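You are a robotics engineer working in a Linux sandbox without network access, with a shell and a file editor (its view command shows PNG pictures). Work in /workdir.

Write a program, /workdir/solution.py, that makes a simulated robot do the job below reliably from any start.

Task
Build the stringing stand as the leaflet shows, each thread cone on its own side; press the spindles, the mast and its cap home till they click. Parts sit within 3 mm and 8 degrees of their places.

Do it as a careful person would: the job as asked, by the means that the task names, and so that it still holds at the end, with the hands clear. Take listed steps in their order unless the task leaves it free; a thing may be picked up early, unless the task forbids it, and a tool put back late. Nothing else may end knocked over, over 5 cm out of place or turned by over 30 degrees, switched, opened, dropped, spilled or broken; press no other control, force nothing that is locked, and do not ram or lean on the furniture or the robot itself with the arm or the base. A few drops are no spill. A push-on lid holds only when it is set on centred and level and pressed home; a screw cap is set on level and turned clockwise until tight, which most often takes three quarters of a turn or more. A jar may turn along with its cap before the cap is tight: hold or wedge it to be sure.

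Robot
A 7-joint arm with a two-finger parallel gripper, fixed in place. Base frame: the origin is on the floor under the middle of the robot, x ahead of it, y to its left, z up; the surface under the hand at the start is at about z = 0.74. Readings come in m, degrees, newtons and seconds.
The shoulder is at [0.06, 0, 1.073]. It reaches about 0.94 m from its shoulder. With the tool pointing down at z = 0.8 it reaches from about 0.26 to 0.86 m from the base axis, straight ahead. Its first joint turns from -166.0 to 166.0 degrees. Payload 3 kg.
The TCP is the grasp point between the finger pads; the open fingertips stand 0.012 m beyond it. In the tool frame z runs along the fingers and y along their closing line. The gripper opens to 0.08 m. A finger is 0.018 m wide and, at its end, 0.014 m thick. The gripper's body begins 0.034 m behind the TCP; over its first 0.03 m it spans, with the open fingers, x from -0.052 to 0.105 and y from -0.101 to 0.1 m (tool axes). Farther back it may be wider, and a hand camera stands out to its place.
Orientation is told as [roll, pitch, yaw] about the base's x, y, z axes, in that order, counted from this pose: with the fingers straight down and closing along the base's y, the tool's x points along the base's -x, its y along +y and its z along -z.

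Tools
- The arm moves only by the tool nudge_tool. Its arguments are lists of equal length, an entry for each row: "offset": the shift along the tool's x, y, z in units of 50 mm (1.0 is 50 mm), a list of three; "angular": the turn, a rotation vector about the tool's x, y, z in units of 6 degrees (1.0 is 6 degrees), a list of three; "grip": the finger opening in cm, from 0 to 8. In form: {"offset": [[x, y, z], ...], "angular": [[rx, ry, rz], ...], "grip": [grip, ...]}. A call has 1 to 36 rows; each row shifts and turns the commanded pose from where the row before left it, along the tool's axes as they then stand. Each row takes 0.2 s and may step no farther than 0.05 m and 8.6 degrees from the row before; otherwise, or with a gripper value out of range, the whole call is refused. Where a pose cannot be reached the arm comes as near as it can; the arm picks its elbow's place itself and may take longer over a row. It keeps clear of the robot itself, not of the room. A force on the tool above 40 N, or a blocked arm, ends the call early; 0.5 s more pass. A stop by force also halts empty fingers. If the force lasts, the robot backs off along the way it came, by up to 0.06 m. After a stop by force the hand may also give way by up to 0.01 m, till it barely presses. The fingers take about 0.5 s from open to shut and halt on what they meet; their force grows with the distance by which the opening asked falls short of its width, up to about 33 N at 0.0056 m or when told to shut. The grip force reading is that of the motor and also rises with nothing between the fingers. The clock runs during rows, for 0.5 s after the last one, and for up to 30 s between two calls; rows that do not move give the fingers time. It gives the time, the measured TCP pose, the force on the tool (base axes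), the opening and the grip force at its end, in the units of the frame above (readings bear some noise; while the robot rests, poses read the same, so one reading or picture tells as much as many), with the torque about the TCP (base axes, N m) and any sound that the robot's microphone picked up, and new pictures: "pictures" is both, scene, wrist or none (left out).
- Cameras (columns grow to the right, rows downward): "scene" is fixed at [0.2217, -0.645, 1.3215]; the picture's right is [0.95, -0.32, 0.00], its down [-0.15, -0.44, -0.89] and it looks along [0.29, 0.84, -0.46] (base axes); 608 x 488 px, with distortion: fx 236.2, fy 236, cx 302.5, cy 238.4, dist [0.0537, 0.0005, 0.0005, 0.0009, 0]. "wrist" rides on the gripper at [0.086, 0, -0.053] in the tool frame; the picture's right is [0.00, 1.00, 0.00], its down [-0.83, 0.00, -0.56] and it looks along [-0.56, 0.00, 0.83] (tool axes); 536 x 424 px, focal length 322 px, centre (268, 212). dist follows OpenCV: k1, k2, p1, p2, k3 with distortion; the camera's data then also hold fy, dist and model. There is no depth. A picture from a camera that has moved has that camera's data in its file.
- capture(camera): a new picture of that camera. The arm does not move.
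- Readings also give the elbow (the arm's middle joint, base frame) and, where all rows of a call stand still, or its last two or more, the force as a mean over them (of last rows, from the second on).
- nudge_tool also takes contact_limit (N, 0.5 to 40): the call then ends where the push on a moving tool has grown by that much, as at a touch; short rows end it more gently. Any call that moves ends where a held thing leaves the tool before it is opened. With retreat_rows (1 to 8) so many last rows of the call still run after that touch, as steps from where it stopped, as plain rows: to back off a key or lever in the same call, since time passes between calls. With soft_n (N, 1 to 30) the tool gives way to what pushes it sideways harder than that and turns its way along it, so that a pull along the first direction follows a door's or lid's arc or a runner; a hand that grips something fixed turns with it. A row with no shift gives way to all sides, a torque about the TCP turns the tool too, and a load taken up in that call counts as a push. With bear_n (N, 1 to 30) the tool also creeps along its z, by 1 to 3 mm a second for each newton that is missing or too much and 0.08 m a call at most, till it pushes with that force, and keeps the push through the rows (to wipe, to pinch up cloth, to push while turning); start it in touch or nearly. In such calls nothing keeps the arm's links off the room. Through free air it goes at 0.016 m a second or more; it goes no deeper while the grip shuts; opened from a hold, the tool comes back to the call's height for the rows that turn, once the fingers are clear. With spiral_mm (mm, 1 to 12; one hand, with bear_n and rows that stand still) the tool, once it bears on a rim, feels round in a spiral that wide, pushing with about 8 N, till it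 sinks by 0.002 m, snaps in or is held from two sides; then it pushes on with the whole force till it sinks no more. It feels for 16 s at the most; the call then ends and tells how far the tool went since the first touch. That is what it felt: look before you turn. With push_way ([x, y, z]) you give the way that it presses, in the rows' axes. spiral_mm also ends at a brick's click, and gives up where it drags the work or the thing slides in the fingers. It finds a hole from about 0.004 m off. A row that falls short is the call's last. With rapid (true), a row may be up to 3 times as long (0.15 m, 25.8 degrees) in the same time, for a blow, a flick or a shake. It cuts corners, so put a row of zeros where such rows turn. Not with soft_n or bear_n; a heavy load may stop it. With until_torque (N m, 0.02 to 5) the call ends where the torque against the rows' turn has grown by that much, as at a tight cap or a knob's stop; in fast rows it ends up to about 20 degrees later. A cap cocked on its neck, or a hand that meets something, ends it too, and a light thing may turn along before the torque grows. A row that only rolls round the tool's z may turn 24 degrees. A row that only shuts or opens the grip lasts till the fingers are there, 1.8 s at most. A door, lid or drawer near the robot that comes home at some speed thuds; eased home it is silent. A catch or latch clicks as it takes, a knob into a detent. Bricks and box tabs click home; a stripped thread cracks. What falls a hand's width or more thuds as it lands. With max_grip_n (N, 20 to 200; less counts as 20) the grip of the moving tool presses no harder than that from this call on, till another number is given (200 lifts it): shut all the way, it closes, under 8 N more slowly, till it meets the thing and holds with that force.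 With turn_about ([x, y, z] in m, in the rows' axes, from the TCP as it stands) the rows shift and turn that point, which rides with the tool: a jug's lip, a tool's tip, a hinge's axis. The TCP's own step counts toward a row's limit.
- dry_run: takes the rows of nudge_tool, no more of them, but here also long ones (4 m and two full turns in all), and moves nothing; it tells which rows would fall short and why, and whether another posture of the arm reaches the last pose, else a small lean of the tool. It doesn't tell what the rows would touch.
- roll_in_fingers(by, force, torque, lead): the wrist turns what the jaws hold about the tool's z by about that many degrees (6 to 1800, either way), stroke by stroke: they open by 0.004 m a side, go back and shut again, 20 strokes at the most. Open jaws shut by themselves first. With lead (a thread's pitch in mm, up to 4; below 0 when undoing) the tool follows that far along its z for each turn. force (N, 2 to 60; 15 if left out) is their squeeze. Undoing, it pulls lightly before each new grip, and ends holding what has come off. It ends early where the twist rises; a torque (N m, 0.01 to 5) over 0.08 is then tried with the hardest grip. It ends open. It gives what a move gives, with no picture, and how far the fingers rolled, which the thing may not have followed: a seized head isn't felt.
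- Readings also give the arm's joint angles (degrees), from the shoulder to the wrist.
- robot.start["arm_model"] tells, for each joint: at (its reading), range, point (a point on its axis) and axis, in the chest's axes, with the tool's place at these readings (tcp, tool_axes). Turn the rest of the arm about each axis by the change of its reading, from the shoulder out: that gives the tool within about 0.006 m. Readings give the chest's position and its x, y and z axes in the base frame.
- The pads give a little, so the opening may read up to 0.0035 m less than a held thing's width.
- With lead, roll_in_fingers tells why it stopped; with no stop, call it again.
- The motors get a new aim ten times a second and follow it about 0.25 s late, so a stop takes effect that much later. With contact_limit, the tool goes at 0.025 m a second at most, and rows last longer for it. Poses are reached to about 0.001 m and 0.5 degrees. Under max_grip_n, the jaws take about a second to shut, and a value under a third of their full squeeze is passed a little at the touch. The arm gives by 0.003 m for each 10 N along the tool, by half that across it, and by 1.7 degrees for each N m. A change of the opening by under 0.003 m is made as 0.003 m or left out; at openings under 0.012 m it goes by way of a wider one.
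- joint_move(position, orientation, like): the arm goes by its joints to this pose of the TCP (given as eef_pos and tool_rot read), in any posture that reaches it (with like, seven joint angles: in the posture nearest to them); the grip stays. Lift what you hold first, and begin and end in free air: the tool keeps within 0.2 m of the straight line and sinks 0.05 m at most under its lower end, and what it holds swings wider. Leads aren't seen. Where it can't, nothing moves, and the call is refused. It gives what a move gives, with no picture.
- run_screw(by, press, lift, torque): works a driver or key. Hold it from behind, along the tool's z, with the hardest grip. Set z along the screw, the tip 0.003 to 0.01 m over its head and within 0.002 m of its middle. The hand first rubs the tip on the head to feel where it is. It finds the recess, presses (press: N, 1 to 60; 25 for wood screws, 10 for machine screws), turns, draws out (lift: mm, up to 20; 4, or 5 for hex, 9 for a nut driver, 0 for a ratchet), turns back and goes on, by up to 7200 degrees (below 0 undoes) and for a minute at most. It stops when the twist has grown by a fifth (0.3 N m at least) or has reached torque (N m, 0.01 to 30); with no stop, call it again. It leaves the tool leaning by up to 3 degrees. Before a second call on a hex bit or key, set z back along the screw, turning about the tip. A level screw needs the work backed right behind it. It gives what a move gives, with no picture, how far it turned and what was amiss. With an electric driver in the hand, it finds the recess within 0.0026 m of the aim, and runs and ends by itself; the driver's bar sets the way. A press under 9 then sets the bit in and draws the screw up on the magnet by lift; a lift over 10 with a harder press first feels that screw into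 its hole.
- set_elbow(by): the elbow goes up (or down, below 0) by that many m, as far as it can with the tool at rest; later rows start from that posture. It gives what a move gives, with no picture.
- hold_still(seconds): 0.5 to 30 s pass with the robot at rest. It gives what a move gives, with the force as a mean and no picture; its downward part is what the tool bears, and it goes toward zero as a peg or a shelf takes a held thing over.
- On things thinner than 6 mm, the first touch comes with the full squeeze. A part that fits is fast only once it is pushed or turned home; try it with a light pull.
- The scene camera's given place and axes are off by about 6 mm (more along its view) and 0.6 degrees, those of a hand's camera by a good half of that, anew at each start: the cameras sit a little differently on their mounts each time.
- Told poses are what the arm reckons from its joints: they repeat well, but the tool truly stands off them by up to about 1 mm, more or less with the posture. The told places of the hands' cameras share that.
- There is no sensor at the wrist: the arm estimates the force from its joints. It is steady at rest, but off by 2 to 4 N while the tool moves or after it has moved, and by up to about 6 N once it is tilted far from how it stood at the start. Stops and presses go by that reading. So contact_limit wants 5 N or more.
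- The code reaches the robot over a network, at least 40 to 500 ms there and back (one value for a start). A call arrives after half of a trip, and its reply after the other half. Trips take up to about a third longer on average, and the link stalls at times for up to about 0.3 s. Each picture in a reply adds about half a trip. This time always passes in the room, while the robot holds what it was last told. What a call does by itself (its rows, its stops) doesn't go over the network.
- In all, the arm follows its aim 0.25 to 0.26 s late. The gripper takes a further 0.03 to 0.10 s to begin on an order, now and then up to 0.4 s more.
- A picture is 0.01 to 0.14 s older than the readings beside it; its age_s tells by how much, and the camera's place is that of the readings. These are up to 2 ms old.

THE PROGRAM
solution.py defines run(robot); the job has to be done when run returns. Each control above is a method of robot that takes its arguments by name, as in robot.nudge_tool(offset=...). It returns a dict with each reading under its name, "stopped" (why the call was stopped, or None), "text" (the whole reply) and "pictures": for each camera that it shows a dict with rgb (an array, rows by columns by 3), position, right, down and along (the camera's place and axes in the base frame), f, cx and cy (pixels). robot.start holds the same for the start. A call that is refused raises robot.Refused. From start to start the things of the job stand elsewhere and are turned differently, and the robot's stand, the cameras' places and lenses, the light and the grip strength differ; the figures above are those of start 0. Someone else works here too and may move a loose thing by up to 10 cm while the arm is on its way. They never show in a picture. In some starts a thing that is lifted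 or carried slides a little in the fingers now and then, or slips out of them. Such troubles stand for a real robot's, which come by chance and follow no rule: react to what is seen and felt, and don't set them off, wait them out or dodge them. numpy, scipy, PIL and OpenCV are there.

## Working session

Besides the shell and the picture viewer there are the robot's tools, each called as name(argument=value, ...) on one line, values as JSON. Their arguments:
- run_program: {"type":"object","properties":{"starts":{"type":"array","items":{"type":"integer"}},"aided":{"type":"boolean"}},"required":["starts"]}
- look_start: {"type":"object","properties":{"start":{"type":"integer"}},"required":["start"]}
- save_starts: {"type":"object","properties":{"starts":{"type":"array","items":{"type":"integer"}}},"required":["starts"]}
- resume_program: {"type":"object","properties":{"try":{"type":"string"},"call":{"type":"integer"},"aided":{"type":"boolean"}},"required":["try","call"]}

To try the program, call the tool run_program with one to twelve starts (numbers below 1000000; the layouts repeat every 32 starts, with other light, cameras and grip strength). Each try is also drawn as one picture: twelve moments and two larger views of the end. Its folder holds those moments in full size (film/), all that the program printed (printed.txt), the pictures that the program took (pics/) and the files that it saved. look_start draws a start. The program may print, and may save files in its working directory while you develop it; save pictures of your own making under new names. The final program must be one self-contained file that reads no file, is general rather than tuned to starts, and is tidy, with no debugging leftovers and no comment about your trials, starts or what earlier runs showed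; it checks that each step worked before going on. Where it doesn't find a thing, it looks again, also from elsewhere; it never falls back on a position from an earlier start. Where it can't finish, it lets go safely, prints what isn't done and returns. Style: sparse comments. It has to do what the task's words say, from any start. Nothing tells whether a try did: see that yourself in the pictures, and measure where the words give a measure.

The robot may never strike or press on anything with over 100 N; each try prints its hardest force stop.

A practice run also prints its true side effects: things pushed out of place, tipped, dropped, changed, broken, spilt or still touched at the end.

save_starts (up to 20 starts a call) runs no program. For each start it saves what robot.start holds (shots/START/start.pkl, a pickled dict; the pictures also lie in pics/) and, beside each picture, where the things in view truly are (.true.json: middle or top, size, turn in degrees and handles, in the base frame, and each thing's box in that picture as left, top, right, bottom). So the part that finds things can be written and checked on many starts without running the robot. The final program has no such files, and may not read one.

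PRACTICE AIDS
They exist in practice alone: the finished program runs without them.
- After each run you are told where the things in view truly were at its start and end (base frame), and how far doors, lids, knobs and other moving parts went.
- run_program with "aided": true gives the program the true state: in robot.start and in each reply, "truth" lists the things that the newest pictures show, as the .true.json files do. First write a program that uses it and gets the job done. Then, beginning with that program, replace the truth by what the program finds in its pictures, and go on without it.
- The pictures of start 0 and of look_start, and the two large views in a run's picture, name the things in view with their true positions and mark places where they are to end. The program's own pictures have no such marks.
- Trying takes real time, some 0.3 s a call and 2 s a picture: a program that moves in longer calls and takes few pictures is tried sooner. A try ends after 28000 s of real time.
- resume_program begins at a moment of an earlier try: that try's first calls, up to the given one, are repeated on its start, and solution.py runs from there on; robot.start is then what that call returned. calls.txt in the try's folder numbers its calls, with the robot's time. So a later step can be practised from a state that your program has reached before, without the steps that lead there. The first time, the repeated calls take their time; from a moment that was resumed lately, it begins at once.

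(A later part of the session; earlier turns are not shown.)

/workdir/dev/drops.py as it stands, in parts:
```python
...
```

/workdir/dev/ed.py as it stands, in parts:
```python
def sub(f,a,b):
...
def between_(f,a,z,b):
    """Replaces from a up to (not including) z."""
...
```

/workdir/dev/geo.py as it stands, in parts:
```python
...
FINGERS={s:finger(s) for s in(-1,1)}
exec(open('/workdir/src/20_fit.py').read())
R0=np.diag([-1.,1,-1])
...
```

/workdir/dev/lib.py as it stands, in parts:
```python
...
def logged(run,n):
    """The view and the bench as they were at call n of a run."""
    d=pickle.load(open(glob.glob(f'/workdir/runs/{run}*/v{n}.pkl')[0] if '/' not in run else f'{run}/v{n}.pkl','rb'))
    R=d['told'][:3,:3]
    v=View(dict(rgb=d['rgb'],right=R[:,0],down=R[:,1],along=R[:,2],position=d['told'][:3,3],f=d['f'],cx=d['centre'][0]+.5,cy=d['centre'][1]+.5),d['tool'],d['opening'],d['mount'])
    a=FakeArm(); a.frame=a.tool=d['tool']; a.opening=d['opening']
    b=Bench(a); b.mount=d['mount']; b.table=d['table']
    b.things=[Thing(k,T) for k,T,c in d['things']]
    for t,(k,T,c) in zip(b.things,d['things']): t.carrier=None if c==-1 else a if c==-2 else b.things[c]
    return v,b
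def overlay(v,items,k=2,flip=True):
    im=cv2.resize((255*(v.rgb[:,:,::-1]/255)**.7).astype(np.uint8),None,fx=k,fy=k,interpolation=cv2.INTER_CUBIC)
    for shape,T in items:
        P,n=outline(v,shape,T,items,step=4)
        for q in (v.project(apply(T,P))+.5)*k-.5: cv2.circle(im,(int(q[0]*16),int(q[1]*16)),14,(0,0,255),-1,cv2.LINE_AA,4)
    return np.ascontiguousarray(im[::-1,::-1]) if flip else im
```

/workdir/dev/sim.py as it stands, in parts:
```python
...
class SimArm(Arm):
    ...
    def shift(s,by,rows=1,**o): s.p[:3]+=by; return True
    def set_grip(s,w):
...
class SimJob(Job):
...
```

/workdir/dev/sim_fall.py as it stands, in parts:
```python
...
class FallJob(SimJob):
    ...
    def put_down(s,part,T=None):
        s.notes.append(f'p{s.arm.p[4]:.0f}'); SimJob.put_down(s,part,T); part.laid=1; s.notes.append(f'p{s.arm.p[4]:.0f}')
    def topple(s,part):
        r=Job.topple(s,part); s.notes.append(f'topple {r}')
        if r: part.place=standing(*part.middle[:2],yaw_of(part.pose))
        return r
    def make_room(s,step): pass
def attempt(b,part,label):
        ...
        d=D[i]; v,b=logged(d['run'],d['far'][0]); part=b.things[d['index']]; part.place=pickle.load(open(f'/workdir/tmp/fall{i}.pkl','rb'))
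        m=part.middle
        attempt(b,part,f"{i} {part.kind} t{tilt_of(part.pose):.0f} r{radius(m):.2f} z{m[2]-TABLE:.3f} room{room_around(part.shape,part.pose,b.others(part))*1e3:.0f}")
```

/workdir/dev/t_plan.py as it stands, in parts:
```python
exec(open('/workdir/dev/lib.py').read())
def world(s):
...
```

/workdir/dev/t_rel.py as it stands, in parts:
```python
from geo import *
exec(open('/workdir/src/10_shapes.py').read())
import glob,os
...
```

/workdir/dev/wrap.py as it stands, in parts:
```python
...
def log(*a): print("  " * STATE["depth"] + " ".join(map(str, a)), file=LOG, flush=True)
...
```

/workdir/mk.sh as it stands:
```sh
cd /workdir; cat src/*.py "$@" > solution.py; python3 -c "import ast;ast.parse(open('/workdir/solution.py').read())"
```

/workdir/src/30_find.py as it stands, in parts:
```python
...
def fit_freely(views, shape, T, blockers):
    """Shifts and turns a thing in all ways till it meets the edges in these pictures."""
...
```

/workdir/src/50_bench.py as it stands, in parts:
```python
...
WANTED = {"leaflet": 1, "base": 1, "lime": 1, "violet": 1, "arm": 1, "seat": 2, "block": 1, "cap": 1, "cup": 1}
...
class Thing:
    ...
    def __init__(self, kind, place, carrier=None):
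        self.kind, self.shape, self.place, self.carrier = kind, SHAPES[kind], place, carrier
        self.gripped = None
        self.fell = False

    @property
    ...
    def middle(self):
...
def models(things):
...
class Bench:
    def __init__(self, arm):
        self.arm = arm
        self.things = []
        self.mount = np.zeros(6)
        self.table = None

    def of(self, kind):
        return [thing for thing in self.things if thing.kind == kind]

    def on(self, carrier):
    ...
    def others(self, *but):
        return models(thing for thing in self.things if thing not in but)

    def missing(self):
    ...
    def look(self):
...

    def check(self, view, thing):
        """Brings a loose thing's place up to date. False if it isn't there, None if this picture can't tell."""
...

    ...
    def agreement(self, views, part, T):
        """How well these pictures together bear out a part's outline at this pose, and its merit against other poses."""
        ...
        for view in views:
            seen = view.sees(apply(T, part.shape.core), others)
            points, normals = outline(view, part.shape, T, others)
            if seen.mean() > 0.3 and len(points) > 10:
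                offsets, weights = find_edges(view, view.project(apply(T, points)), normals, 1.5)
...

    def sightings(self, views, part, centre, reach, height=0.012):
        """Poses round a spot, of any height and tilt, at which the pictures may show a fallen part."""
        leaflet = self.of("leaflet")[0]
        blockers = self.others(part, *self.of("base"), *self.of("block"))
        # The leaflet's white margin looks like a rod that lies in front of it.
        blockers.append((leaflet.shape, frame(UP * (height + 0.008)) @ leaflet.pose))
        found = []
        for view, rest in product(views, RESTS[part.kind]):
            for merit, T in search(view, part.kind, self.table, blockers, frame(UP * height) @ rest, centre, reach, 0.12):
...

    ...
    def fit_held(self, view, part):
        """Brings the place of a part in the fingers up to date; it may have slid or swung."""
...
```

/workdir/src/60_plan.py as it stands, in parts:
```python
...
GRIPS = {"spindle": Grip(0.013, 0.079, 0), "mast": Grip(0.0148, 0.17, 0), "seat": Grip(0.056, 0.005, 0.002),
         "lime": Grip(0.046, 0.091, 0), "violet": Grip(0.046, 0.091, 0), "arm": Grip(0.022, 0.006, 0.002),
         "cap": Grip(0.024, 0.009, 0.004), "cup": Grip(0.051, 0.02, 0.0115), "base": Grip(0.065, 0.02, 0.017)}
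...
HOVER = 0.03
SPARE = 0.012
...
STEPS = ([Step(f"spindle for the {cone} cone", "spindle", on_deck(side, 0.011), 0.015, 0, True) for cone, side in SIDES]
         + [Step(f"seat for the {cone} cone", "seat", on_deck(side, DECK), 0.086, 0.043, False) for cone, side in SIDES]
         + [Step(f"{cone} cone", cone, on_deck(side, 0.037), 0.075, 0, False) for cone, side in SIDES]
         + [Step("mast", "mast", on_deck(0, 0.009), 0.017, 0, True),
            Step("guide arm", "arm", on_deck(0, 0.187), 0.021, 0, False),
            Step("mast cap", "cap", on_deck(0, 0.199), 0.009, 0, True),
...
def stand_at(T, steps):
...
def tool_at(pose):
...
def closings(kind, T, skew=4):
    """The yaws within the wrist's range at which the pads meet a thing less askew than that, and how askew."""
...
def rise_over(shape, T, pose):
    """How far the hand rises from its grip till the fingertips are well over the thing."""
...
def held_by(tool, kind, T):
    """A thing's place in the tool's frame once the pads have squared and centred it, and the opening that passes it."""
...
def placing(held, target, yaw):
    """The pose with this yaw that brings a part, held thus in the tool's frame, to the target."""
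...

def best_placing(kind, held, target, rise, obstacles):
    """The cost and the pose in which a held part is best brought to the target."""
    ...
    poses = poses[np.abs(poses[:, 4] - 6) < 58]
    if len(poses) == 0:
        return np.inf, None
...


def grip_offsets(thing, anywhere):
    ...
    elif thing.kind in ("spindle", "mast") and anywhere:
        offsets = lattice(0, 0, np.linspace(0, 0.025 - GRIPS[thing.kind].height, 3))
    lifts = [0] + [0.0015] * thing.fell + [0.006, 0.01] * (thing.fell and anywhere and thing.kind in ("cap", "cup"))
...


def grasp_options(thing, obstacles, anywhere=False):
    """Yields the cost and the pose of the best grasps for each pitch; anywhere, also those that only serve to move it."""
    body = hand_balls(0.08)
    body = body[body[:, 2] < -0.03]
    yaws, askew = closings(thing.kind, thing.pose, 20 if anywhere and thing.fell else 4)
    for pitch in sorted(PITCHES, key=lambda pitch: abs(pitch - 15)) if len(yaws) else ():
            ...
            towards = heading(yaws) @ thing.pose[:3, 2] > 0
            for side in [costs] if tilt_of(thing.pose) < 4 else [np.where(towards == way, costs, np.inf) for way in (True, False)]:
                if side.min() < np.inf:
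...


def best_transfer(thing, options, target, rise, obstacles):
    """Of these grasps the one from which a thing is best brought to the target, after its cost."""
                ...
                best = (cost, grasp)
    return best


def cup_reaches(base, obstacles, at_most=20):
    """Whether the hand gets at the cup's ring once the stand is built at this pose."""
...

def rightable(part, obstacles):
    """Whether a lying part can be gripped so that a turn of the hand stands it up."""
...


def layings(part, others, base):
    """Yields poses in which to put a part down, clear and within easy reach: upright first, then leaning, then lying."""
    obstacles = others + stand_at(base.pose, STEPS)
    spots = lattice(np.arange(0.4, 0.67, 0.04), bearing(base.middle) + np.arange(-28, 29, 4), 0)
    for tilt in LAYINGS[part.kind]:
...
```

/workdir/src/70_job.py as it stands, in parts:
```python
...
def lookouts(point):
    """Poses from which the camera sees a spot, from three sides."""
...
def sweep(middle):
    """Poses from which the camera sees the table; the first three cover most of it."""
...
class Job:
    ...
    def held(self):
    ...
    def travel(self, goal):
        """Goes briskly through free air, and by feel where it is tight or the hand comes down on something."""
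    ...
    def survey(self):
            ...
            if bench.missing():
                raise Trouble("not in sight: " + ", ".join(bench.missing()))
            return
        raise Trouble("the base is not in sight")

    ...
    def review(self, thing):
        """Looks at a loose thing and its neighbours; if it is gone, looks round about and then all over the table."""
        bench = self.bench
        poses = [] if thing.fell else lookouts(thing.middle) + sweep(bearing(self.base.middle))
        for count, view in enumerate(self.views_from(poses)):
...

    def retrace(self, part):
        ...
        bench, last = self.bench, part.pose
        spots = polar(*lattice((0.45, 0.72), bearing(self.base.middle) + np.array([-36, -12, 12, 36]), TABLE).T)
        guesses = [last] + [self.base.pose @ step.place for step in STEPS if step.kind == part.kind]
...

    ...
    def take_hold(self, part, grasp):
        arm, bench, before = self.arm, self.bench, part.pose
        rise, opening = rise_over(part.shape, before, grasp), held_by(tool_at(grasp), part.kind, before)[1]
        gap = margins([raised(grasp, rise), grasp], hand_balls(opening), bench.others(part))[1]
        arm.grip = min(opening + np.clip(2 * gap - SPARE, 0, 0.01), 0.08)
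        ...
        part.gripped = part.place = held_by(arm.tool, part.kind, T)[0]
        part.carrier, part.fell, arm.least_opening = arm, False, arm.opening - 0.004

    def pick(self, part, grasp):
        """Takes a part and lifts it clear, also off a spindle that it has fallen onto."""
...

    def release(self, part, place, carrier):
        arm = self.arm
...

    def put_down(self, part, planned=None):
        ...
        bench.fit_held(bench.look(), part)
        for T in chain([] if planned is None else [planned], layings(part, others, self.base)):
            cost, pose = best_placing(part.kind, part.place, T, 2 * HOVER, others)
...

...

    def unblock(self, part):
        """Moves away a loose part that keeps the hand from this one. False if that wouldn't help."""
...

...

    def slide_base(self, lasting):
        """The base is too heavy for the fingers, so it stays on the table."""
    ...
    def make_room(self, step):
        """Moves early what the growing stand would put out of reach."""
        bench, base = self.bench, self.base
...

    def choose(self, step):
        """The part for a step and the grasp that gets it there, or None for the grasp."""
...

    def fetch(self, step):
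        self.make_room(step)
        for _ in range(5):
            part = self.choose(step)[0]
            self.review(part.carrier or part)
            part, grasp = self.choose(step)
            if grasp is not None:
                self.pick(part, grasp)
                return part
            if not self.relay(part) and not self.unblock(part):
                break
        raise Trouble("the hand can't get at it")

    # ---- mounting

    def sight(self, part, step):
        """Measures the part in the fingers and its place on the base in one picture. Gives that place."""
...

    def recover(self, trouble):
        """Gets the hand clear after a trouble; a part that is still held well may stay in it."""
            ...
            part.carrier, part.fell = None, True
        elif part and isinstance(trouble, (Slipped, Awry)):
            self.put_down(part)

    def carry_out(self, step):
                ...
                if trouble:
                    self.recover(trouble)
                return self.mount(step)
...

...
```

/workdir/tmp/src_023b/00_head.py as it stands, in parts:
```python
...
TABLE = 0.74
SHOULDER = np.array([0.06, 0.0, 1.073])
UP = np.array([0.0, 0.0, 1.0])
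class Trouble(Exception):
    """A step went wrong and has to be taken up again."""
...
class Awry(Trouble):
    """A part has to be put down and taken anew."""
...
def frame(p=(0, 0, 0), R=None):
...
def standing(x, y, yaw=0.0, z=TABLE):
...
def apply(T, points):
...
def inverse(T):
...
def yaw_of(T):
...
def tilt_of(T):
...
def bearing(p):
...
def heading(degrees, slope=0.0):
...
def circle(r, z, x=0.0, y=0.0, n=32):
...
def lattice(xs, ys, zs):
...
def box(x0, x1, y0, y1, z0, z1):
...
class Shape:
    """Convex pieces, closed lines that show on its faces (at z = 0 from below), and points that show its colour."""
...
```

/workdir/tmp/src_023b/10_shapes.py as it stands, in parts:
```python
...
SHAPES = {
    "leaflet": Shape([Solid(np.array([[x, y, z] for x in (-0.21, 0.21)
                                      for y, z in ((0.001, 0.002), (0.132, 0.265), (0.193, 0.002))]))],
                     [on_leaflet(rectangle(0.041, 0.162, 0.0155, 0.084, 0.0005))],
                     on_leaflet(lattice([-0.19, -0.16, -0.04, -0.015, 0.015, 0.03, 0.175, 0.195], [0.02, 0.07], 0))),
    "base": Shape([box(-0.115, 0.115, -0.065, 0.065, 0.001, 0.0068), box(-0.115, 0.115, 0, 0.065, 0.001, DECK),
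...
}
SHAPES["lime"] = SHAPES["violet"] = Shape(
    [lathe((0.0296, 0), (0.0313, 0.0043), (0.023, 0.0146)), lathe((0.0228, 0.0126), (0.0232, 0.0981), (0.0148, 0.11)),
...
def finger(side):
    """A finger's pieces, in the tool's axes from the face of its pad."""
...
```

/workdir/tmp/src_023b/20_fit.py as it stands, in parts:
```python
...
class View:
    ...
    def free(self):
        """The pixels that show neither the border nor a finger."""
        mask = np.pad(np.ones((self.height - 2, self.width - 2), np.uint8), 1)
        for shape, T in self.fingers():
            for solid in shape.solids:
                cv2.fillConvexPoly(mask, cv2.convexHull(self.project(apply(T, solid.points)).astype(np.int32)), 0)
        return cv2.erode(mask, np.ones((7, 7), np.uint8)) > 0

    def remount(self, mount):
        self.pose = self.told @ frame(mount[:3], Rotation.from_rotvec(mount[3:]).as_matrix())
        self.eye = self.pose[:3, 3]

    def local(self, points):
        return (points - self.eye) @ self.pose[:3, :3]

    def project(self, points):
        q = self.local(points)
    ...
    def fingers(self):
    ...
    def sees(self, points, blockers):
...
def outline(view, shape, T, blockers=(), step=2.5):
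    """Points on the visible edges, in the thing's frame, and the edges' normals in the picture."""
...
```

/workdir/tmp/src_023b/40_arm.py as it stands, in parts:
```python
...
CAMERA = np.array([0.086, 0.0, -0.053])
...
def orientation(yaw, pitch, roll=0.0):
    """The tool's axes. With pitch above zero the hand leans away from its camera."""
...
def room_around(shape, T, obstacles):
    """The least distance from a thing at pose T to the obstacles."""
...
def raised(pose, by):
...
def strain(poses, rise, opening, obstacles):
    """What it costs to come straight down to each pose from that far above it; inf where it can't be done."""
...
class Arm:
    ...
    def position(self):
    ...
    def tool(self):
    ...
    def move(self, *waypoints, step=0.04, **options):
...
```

View /workdir/runs/024_start118/film.png

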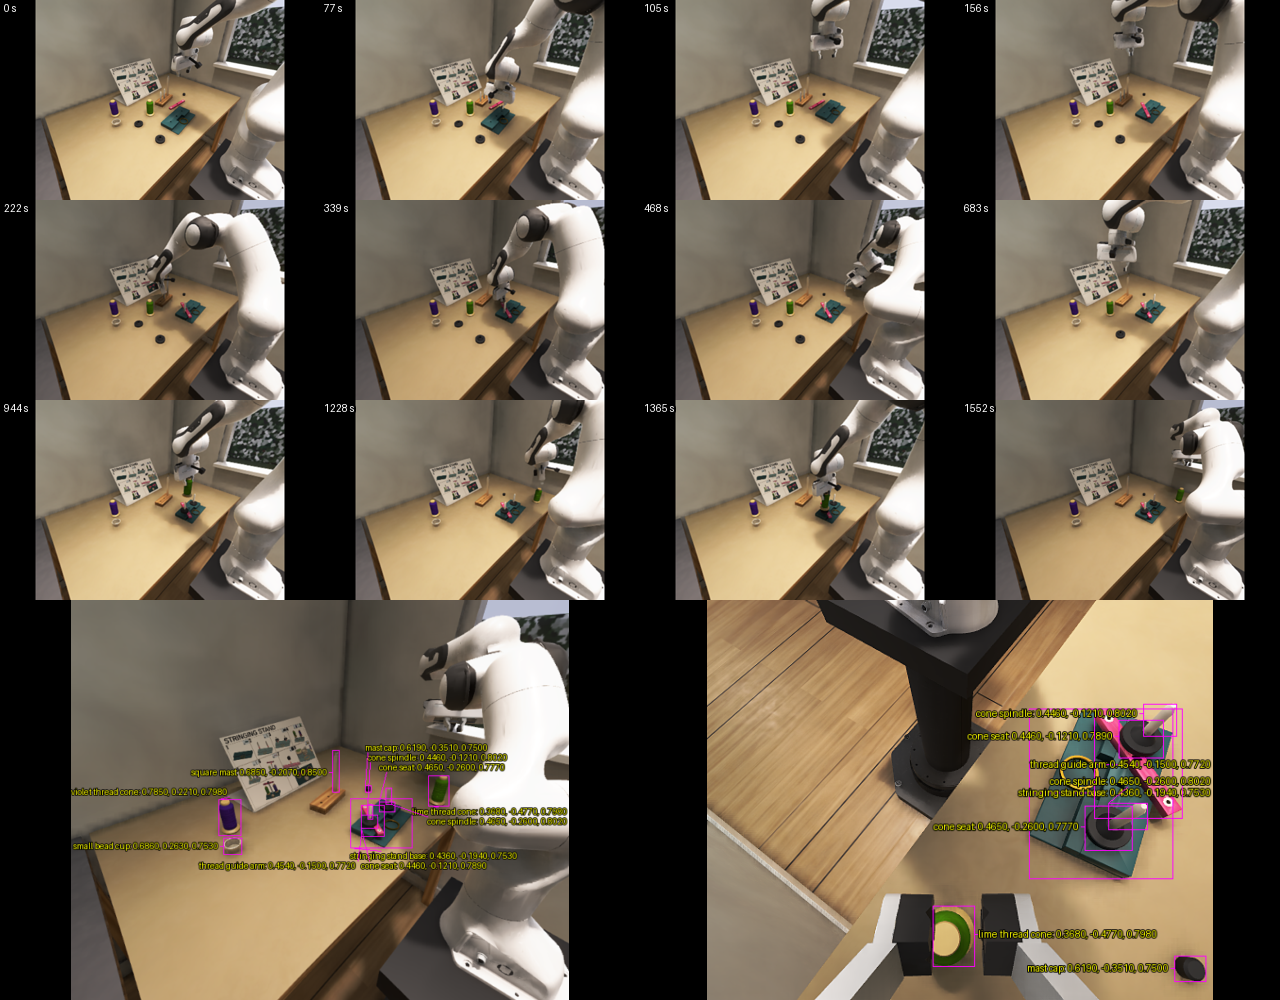

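```bash
cd /workdir && export OMP_NUM_THREADS=1 && python3 - <<'E'
exec(open('dev/ed.py').read())
# --- view masks
between_('20_fit.py','''        """The pixels that show neither the border nor a finger."""''','''    def remount''','''        """The pixels that show neither the border nor a finger."""
        return np.pad(~self.covered(self.fingers())[4:-4, 4:-4], 4)

    def covered(self, things):
        mask = np.zeros((self.height, self.width), np.uint8)
        for shape, T in things:
            for solid in shape.solids:
                cv2.fillConvexPoly(mask, cv2.convexHull(self.project(apply(T, solid.points)).astype(np.int32)), 1)
        return cv2.dilate(mask, np.ones((7, 7), np.uint8)) > 0

    def is_free(self, points):
        columns, rows = self.project(points).round().astype(int).T
        return self.free[rows.clip(0, self.height - 1), columns.clip(0, self.width - 1)]

''')
between_('50_bench.py','''            seen = view.sees(apply(T, part.shape.core), others)
            points, normals''','''            if seen.mean() > 0.3 and len(points) > 10''','''            core = apply(T, part.shape.core)
            seen = view.sees(core, others) & view.is_free(core)
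            points, normals = outline(view, part.shape, T, others)
            free = view.is_free(apply(T, points))
            points, normals = points[free], normals[free]
''')
between_('50_bench.py','''        leaflet = self.of("leaflet")[0]
''','''        found = []
        for view, rest in product''','''        leaflet = self.of("leaflet")[0]
        blockers = self.others(part, *self.of("base"), *self.of("block"))
        # The leaflet's white margin looks like a rod that lies in front of it.
        for view in views:
            view.free &= ~view.covered([(leaflet.shape, leaflet.pose @ frame((0, -0.006, 0)))])
''')
# --- work area
sub('10_shapes.py','''SHAPES["lime"] = SHAPES["violet"]''','''WALL = Shape([box(0, 1.1, -0.05, 0.05, 0, 1)], core=np.zeros((1, 3)))
SHAPES["lime"] = SHAPES["violet"]''')
sub('50_bench.py','''        self.table = None

''','''        self.table = None
        self.ahead = 0.0
        self.walls = []

''')
sub('50_bench.py','''        return models(thing for thing in self.things if thing not in but)
''','''        return models(thing for thing in self.things if thing not in but) + self.walls
''')
sub('50_bench.py','''    def check(self, view, thing):''','''    def fence(self):
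        """Takes the table's middle from where the things stand, and the room to end a little beyond them."""
        places = np.array([thing.middle for thing in self.things])
        self.ahead = (bearing(places).min() + bearing(places).max()) / 2
        half = np.abs((places - SHOULDER) @ heading(self.ahead + 90)).max() + 0.25
        self.walls = [(WALL, standing(*SHOULDER[:2], self.ahead) @ frame((0, side * half, 0))) for side in (-1, 1)]

    def check(self, view, thing):''')
sub('70_job.py','''                raise Trouble("not in sight: " + ", ".join(bench.missing()))
            return
''','''                raise Trouble("not in sight: " + ", ".join(bench.missing()))
            return bench.fence()
''')
sub('70_job.py','lookouts(thing.middle) + sweep(bearing(self.base.middle))','lookouts(thing.middle) + sweep(bench.ahead)')
sub('70_job.py','bearing(self.base.middle) + np.array([-36, -12, 12, 36])','bench.ahead + np.array([-33, -11, 11, 33])')
sub('60_plan.py','def layings(part, others, base):','def layings(part, others, base, ahead):')
sub('60_plan.py','bearing(base.middle) + np.arange(-28, 29, 4)','ahead + np.arange(-24, 25, 4)')
sub('70_job.py','layings(part, others, self.base)):','layings(part, others, self.base, bench.ahead)):')
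# --- placing
between_('60_plan.py','def best_placing(','''    if len(poses) == 0:''','''def can_stand(held):
    """Whether a turn of the hand stands a part up that is held thus, with its foot in the camera's sight."""
    foot = held[:3, 3] - CAMERA
    return abs(placing(held, np.eye(4), 0)[4] - 3) < 61 and foot[0] < -0.05 * foot[2]


def best_placing(kind, held, target, rise, obstacles):
    """The cost and the pose in which a held part is best brought to the target."""
    if tilt_of(target) == 0 and not can_stand(held):
        return np.inf, None
    poses = np.array([placing(held, target, yaw) for yaw in closings(kind, target, 1)[0]]).reshape(-1, 5)
    poses = poses[np.abs(poses[:, 4] - 3) < 61]
''')
sub('60_plan.py','np.linspace(0, 0.025 - GRIPS[thing.kind].height, 3)','np.linspace(0, 0.025 - GRIPS[thing.kind].height, 4)')
sub('60_plan.py','''    body = body[body[:, 2] < -0.03]
''','''    body = np.vstack([body[body[:, 2] < -0.03], [*CAMERA, 0.035]])
''')
sub('60_plan.py','''            for side in [costs] if tilt_of(thing.pose) < 4''','''            for side in [costs] if tilt_of(thing.pose) < 4''')
between_('60_plan.py','def rightable(','def layings(','''def drag_plan(part, others):
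    """The pose in which the shut fingertips rest on a low part, and the shift that draws it into the open, or None."""
    def merit(way):
        room = room_around(part.shape, frame(way + UP * 0.004) @ part.pose, others)
        return min(room, 0.02) + 0.2 * abs(way @ part.pose[:3, 2])

    top = np.array([*part.middle[:2], apply(part.pose, part.shape.points)[:, 2].max()])
    yaws, pitches, _ = lattice(bearing(top) + np.arange(-105, 200, 15), (0, 15, -15, 28, -28), 0).T
    R = orientation(yaws, pitches)
    lowest = 0.012 * R[:, :, 2] + 0.009 * R[:, :, 0] * np.sign(pitches)[:, None] * np.sign(-R[1, 2, 0])
    ways = sorted(circle(0.03, 0, n=12), key=merit, reverse=True)[:4] if top[2] < TABLE + 0.07 else []
    for way, lead in product(ways, (0, 0.15, 0.25)):
        poses = np.column_stack([top + lead * way - lowest, yaws, pitches])
        costs = sum(strain(poses + [*way * share, 0, 0], HOVER, 0, others) for share in (0, 1)) + (pitches / 10) ** 2
        if costs.min() < np.inf:
            return poses[costs.argmin()], way
    return None


def rightable(part, obstacles):
    """Whether a lying part can be gripped so that a turn of the hand stands it up."""
    return any(can_stand(held_by(tool_at(grasp), part.kind, part.pose)[0]) for _, grasp in grasp_options(part, obstacles, True))


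''')
sub('60_plan.py',''' + 0.009 * R[:, :, 0] * np.sign(pitches)[:, None] * np.sign(-R[1, 2, 0])''',''' - 0.009 * R[:, :, 0] * np.sign(pitches)[:, None]''')
# --- job
sub('50_bench.py','''        self.fell = False
''','''        self.fell = self.missed = False
''')
sub('70_job.py','''        arm, bench, before = self.arm, self.bench, part.pose
        rise,''','''        arm, bench, before = self.arm, self.bench, part.pose
        part.missed = part.fell
        rise,''')
sub('70_job.py','''        part.carrier, part.fell, arm.least_opening = arm, False, arm.opening - 0.004''','''        part.carrier, part.fell, part.missed, arm.least_opening = arm, False, False, arm.opening - 0.004''')
between_('70_job.py','    def release(','    def unblock(','''    def release(self, part, place, carrier, back=0.0):
        arm = self.arm
        arm.least_opening = 0.0
        arm.set_grip(GRIPS[part.kind].width + SPARE)
        part.place, part.carrier = place, carrier
        aside = arm.pose - [*arm.tool[:3, 2] * back, 0, 0]
        arm.move(aside, raised(aside, rise_over(part.shape, part.pose, aside)), step=0.01)

    def put_down(self, part, planned=None):
        """Sets a held part on the table. Unless it is sure to stand as planned, it counts as fallen."""
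        arm, bench, others = self.arm, self.bench, self.bench.others(part)
        bench.fit_held(bench.look(), part)
        for T in chain([] if planned is None else [planned], layings(part, others, self.base, bench.ahead)):
            cost, pose = best_placing(part.kind, part.place, T, 2 * HOVER, others)
            if cost < np.inf:
                self.travel(raised(pose, HOVER))
                bench.fit_held(bench.look(), part)
                pose = placing(part.place, T, pose[3])
                arm.move(raised(pose, 0.012), raised(pose, -0.004), step=0.002, contact_limit=5)
                if arm.position[2] > pose[2] + 0.01:
                    raise Awry("it met something over the table")
                self.release(part, T, None, back=0.02)
                part.fell = bool(T is not planned or tilt_of(T) > 0 or part.kind not in WANTED)
                return
        raise Trouble("no room to put it down")

    def drag(self, part):
        """Draws a part out of a corner, or over from its edge, with the fingertips on it. False if they can't get there."""
        arm, plan = self.arm, drag_plan(part, self.bench.others(part))
        if plan:
            arm.grip, part.fell, part.missed = 0.0, True, False
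            self.travel(raised(plan[0], HOVER))
            arm.move(raised(plan[0], -0.015), step=0.003, contact_limit=5)
            arm.shift(plan[1], rows=10, bear_n=5)
            arm.shift(UP * HOVER, rows=4)
        return bool(plan)

    def relay(self, part):
        """Moves or turns a part so that the hand gets at it well. False if the hand can't take it as things stand."""
        others = self.bench.others(part)
        options = list(grasp_options(part, others, anywhere=True))
        for T in layings(part, others, self.base, self.bench.ahead) if options else ():
            cost, grasp = best_transfer(part, options, T, 2 * HOVER, others)
            if cost < np.inf:
                self.pick(part, grasp)
                self.put_down(part, T)
                return True
        return False

''')
between_('70_job.py','''        """Moves early what the growing stand would put out of reach."""''','    def choose(','''        """Moves early what has fallen in the growing stand's way, or what the stand would put out of reach."""
        bench, base = self.bench, self.base
        lasting = models(bench.of("leaflet") + bench.of("block")) + bench.walls
        for _ in range(3):
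            if bench.on(base) or cup_reaches(base.pose, lasting) or not self.slide_base(lasting):
                break
        for index, later in enumerate(STEPS):
            for part in bench.on(None) if later.name in self.faults and later.kind != step.kind else ():
                stand = lasting + stand_at(base.pose, STEPS[:index])
                if part.kind == later.kind and (part.fell or not any(grasp_options(part, stand))):
                    self.review(part)
                    if not any(grasp_options(part, stand)) or room_around(part.shape, part.pose, stand) < 0.005:
                        self.relay(part)

''')
sub('70_job.py','''        for _ in range(5):
            part = self.choose(step)[0]
            self.review(part.carrier or part)
            part, grasp = self.choose(step)
            if grasp is not None:
                self.pick(part, grasp)
                return part
            if not self.relay(part) and not self.unblock(part):
                break
''','''        for _ in range(5):
            part = self.choose(step)[0]
            self.review(part.carrier or part)
            part, grasp = self.choose(step)
            if part.missed and self.drag(part):
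                continue
            if grasp is not None:
                self.pick(part, grasp)
                return part
            if not (self.relay(part) or self.unblock(part) or self.drag(part)):
                break
''')
sub('70_job.py','def recover(self, trouble):','def recover(self, trouble, step):')
sub('70_job.py','elif part and isinstance(trouble, (Slipped, Awry)):','elif part and (isinstance(trouble, (Slipped, Awry)) or part.kind != step.kind):')
sub('70_job.py','self.recover(trouble)','self.recover(trouble, step)')
E
python3 - <<'E'
exec(open('/workdir/dev/lib.py').read())
for p in (20,-20):
    R=orientation(0,p); print(p, 0.012*R[:,2]-0.009*R[:,0]*np.sign(p), 0.012*R[:,2]+0.009*R[:,0]*np.sign(p))
E
sed -i 's/^    return b$/    b.fence(); return b/' dev/t_plan.py
python3 - <<'E'
s=open('/workdir/dev/lib.py').read()
s=s.replace("    return v,b\n","    if not b.missing(): b.fence()\n    return v,b\n")
s=s.replace("    for shape,T in items:\n        P,n=outline(v,shape,T,items","    for shape,T in items:\n        if shape is WALL: continue\n        P,n=outline(v,shape,T,items")
open('/workdir/dev/lib.py','w').write(s)
s=open('/workdir/dev/sim_fall.py').read()
i=s.index("    def topple"); j=s.index("    def make_room")
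s=s[:i]+'''    def drag(s,part):
        plan=drag_plan(part,s.bench.others(part)); s.notes.append(f'drag {plan and np.round(plan[0][3:])}')
        if plan: part.place=standing(*part.middle[:2],yaw_of(part.pose)) if part.kind=='arm' else frame(plan[1]*.5)@part.pose
        return bool(plan)
'''+s[j:]
s=s.replace("SimJob.put_down(s,part,T); part.laid=1","s.notes.append('h%.0f'%(1e3*inverse(part.place)[2,3])); SimJob.put_down(s,part,T); part.laid=1")
s=s.replace("m=part.middle\n","m=part.middle; b.ahead,b.walls=(w:=world(int(d['run'].split('start')[1]))).ahead,w.walls\n")
open('/workdir/dev/sim_fall.py','w').write(s)
E
(timeout 570 python3 dev/sim_fall.py 0 mast spindle 58 22 39 54 1 > tmp/simA.txt 2>&1 & timeout 570 python3 dev/sim_fall.py 1 mast spindle 58 22 39 54 1 > tmp/simB.txt 2>&1; wait); cat tmp/simA.txt tmp/simB.txt | sort -k2,2 -k1,1n
```

```text
20 [ 0.00435299  0.         -0.01435449] [-0.01256148  0.         -0.00819813]
-20 [-0.00435299  0.         -0.01435449] [ 0.01256148  0.         -0.00819813]
58 arm t89 r0.51 z0.012 room53 1s drag [52.  0.] ok
1 cap t90 r0.68 z0.012 room45 41s p40 h19 relay-cap@20 p-30 ok
22 cap t178 r0.57 z0.017 room-4 116s drag [51.  0.] drag [-25.   0.] drag [3. 0.] drag [48.  0.] drag [18.  0.] FAIL the hand can't get at it
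39 cup t167 r0.44 z0.019 room1 35s p-10 h12 relay-cup@100 p57 p45 h27 relay-cup@0 p-31 ok
14 mast t0 r0.75 z0.097 room17 1s ok
20 mast t0 r0.70 z0.098 room8 1s ok
26 mast t0 r0.67 z0.098 room6 1s ok
30 mast t90 r0.73 z0.036 room5 14s p25 h170 relay-mast@90 p25 p35 h73 relay-mast@0 p-55 ok
36 mast t91 r0.46 z0.034 room-0 3s p35 h73 relay-mast@0 p-56 ok
42 mast t83 r0.70 z0.029 room-1 2s p30 h74 relay-mast@0 p-53 ok
48 mast t91 r0.71 z0.009 room8 11s p10 h170 relay-mast@90 p11 p-30 h170 relay-mast@0 p60 ok
53 mast t90 r0.44 z0.032 room-1 3s p55 h170 relay-mast@0 mast:fast g8 e0.95 p-35 ok
54 seat t157 r0.60 z0.012 room1 29s p-10 h7 relay-seat@90 p57 p-20 h15 relay-seat@20 p50 ok
3 spindle t0 r0.64 z0.077 room-0 5s ok
4 spindle t106 r0.69 z0.017 room0 26s p15 h78 relay-spindle@90 p-1 p-30 h43 relay-spindle@0 p60 ok
12 spindle t0 r0.76 z0.050 room20 4s ok
18 spindle t0 r0.64 z0.077 room1 4s ok
19 spindle t0 r0.67 z0.051 room5 3s ok
28 spindle t90 r0.65 z0.034 room1 9s p50 h79 relay-spindle@0 p-40 ok
34 spindle t90 r0.49 z0.033 room0 8s p40 h79 relay-spindle@0 p-50 ok
40 spindle t90 r0.64 z0.007 room7 9s p-30 h79 relay-spindle@0 p60 ok
41 spindle t90 r0.57 z0.006 room-0 17s drag [130.  15.] p10 h25 relay-spindle@90 p10 p35 h79 relay-spindle@0 p-55 ok
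46 spindle t0 r0.64 z0.077 room0 4s ok
52 spindle t90 r0.53 z0.007 room0 22s p10 h43 relay-spindle@90 p10 p35 h79 relay-spindle@0 p-55 ok
```

```bash
cd /workdir && export OMP_NUM_THREADS=1 && (timeout 575 python3 dev/sim.py $(seq 0 2 31) > tmp/simA.txt 2>&1 & timeout 575 python3 dev/sim.py $(seq 1 2 31) > tmp/simB.txt 2>&1; wait); cat tmp/simA.txt tmp/simB.txt | sort -n | paste - - 
```

```text
0 26s [cup p-25 g12 e1.26]	1 26s [cup p50 g12 e2.08]
2 22s [cup p-15 g9 e0.47]	3 24s [cup p-20 g11 e0.50]
4 23s [cup p-15 g9 e0.43]	5 31s [cup p-25 g12 e0.86]
6 30s relay-arm@0 [cup p-20 g12 e0.43]	7 28s relay-cap@0 [cup p-20 g11 e0.50]
8 28s [cup p-20 g11 e0.45]	9 39s [cup p-30 g12 e0.65]
10 36s [cup p-25 g12 e0.55]	11 34s [cup p50 g12 e0.66]
12 28s [cup p50 g12 e0.53]	13 29s [cup p-20 g11 e0.25]
14 33s [cup p50 g12 e2.13]	15 32s [cup p-15 g9 e0.44]
16 29s [cup p-25 g12 e0.71]	17 26s [cup p-20 g12 e0.50]
18 28s [cup p50 g12 e0.60]	19 35s [cup p50 g13 e1.58]
20 42s [cup p-25 g12 e0.49]	21 42s [cup p-15 g9 e0.43]
22 42s relay-arm@0 [cup p-20 g12 e0.58] slid 16cm -0	23 29s [cup p-20 g12 e0.45]
24 25s [cup p-20 g11 e0.52]	25 26s [cup p-20 g11 e0.44]
26 24s [cup p-15 g9 e0.57]	27 24s [cup p-15 g9 e0.46]
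28 22s [cup p50 g12 e2.19]	29 25s [cup p50 g11 e1.78]
30 24s [cup p-25 g12 e0.53]	31 29s [cup p-25 g12 e0.76] slid 10cm 10
```

```bash
cd /workdir && export OMP_NUM_THREADS=1 && cat > /tmp/t.py <<'E'
exec(open('/workdir/dev/lib.py').read())
import re
def calls(run,k): 
    L=re.findall(r'find_fallen \((view\d+ view\d+ view\d+)\) (\w+)',open(f'/workdir/runs/{run}/log.txt').read()); return [([int(x[4:]) for x in a.split()],b) for a,b in L if b==k]
for run,kind,which in (('024_start79','spindle',[0]),('024_start80','spindle',[0]),('024_start76','mast',[4,5])):
    for w in which:
        ns=calls(run,kind)[w][0]; L=[logged(run,n) for n in ns]; b=L[0][1]; views=[l[0] for l in L]
        part=[t for t in b.of(kind) if t.carrier is None][0]
        S=b.sightings(views,part,part.middle,.18); print(run,ns,np.round(part.middle,3))
        for T in S:
            T=fit_freely(views,part.shape,T,b.others(part)); print('  ',np.round(apply(T,part.shape.middle),3),round(tilt_of(T)),np.round(b.agreement(views,part,T),2))
E
(python3 /tmp/t.py > tmp/simA.txt 2>&1; timeout 400 python3 dev/t_fall.py 0 spindle mast >> tmp/simA.txt 2>&1) & timeout 570 python3 dev/t_fall.py 1 spindle mast > tmp/simB.txt 2>&1; wait; cat tmp/simA.txt tmp/simB.txt
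```

```text
024_start79 [29, 31, 33] [ 0.663 -0.045  0.791]
   [ 0.675 -0.147  0.79 ] 0 [ 0.43 12.1 ]
   [0.682 0.067 0.755] 97 [0.27 3.16]
   [ 0.547 -0.016  0.758] 86 [0.25 3.11]
   [0.538 0.059 0.745] 91 [ 0.06 -0.69]
   [0.541 0.034 0.753] 89 [0.26 3.85]
   [0.54  0.039 0.754] 99 [0.26 3.38]
   [0.677 0.1   0.761] 110 [0.21 1.03]
   [ 0.698 -0.164  0.746] 93 [ 0.14 -0.92]
024_start80 [33, 35, 37] [ 0.649 -0.163  0.791]
   [ 0.607 -0.235  0.744] 87 [ 0.45 22.85]
   [ 0.606 -0.236  0.747] 86 [ 0.41 17.42]
   [ 0.606 -0.236  0.751] 98 [ 0.44 21.21]
   [ 0.609 -0.225  0.746] 91 [ 0.4 14.6]
   [ 0.603 -0.25   0.747] 92 [ 0.36 13.35]
   [ 0.603 -0.25   0.748] 98 [ 0.36 12.42]
   [ 0.609 -0.227  0.746] 83 [ 0.4  15.21]
   [ 0.735 -0.34   0.805] 0 [0. 0.]
024_start76 [331, 333, 335] [0.493 0.471 0.84 ]
   [0.49  0.473 0.839] 0 [ 0.35 19.63]
   [0.404 0.292 0.742] 87 [0.19 1.76]
   [0.399 0.288 0.738] 90 [0.19 1.09]
   [0.422 0.302 0.743] 90 [ 0.09 -2.48]
   [0.405 0.29  0.74 ] 92 [0.17 0.35]
   [0.419 0.307 0.764] 110 [0.19 0.6 ]
   [0.397 0.287 0.738] 92 [0.19 0.69]
   [0.416 0.3   0.736] 87 [ 0.11 -1.8 ]
024_start76 [347, 349, 351] [0.588 0.642 0.752]
   [0.49  0.473 0.838] 0 [ 0.32 14.86]
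   [0.435 0.542 0.766] 87 [ 0.09 -2.89]
   [0.425 0.538 0.779] 75 [ 0.07 -2.66]
   [0.436 0.545 0.76 ] 84 [ 0.09 -3.04]
   [0.419 0.55  0.766] 103 [ 0.06 -1.86]
   [0.472 0.495 0.756] 97 [ 0.09 -3.01]
   [0.465 0.502 0.801] 80 [ 0.08 -3.38]
   [0.417 0.538 0.765] 102 [ 0.07 -2.  ]
3 spindle 0 ok  True s0.68 m36 e1 t0 | 3 True s0.69 m161 e1 t0 12+3s
5 mast 104 BAD True s0.48 m62 e6 t104 | 3 True s0.45 m134 e4 t76 29+10s
13 spindle 0 ok  True s0.45 m13 e1 t0 | 3 True s0.57 m93 e1 t0 10+6s
18 spindle 0 ok  True s0.59 m24 e2 t0 | 3 True s0.53 m85 e2 t0 8+3s
20 mast 0 ok  True s0.28 m9 e1 t0 | 0 True s0.29 m10 e1 t0 30+0s
28 spindle 90 ok  True s0.62 m62 e2 t90 | 3 True s0.61 m173 e2 t90 9+4s
30 mast 90 ok  True s0.52 m62 e2 t92 | 3 True s0.51 m140 e2 t90 30+11s
35 spindle 0 ok  True s0.69 m32 e1 t0 | 3 True s0.69 m144 e1 t0 14+4s
40 spindle 90 ok  True s0.40 m15 e1 t95 | 3 True s0.49 m88 e1 t90 13+4s
42 mast 83 ok  True s0.50 m60 e3 t85 | 3 True s0.48 m150 e0 t83 30+9s
47 spindle 0 ok  True s0.67 m27 e1 t0 | 3 True s0.74 m152 e1 t0 12+3s
52 spindle 90 ok  True s0.49 m27 e4 t90 | 3 True s0.55 m113 e1 t90 13+5s
4 spindle 106 ok  True s0.58 m43 e4 t107 | 3 True s0.65 m175 e1 t106 21+8s
12 spindle 0 ok  True s0.50 m18 e1 t0 | 3 True s0.52 m71 e1 t0 20+7s
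14 mast 0 ok  True s0.36 m22 e2 t0 | 0 True s0.35 m22 e2 t0 40+0s
19 spindle 0 ok  True s0.48 m13 e1 t0 | 3 True s0.48 m49 e1 t0 7+3s
26 mast 0 ok  True s0.33 m14 e1 t0 | 0 True s0.33 m14 e1 t0 30+0s
29 spindle 68 ok  True s0.58 m51 e3 t66 | 3 True s0.63 m184 e2 t68 8+5s
34 spindle 90 ok  True s0.62 m51 e1 t89 | 3 True s0.66 m183 e1 t90 11+4s
36 mast 91 ok  True s0.56 m61 e3 t90 | 3 True s0.50 m156 e1 t91 33+10s
41 spindle 90 ok  True s0.43 m23 e2 t88 | 3 True s0.49 m84 e1 t90 9+4s
46 spindle 0 ok  True s0.67 m32 e1 t0 | 3 True s0.70 m162 e1 t0 11+5s
48 mast 90 ok  True s0.62 m109 e5 t91 | 3 True s0.60 m255 e2 t91 39+13s
53 mast 90 ok  True s0.62 m68 e5 t90 | 3 True s0.51 m137 e1 t90 34+10s
```

```bash
cd /workdir && sh mk.sh dev/wrap.py dev/dropper.py
```

```text
(no output)
```

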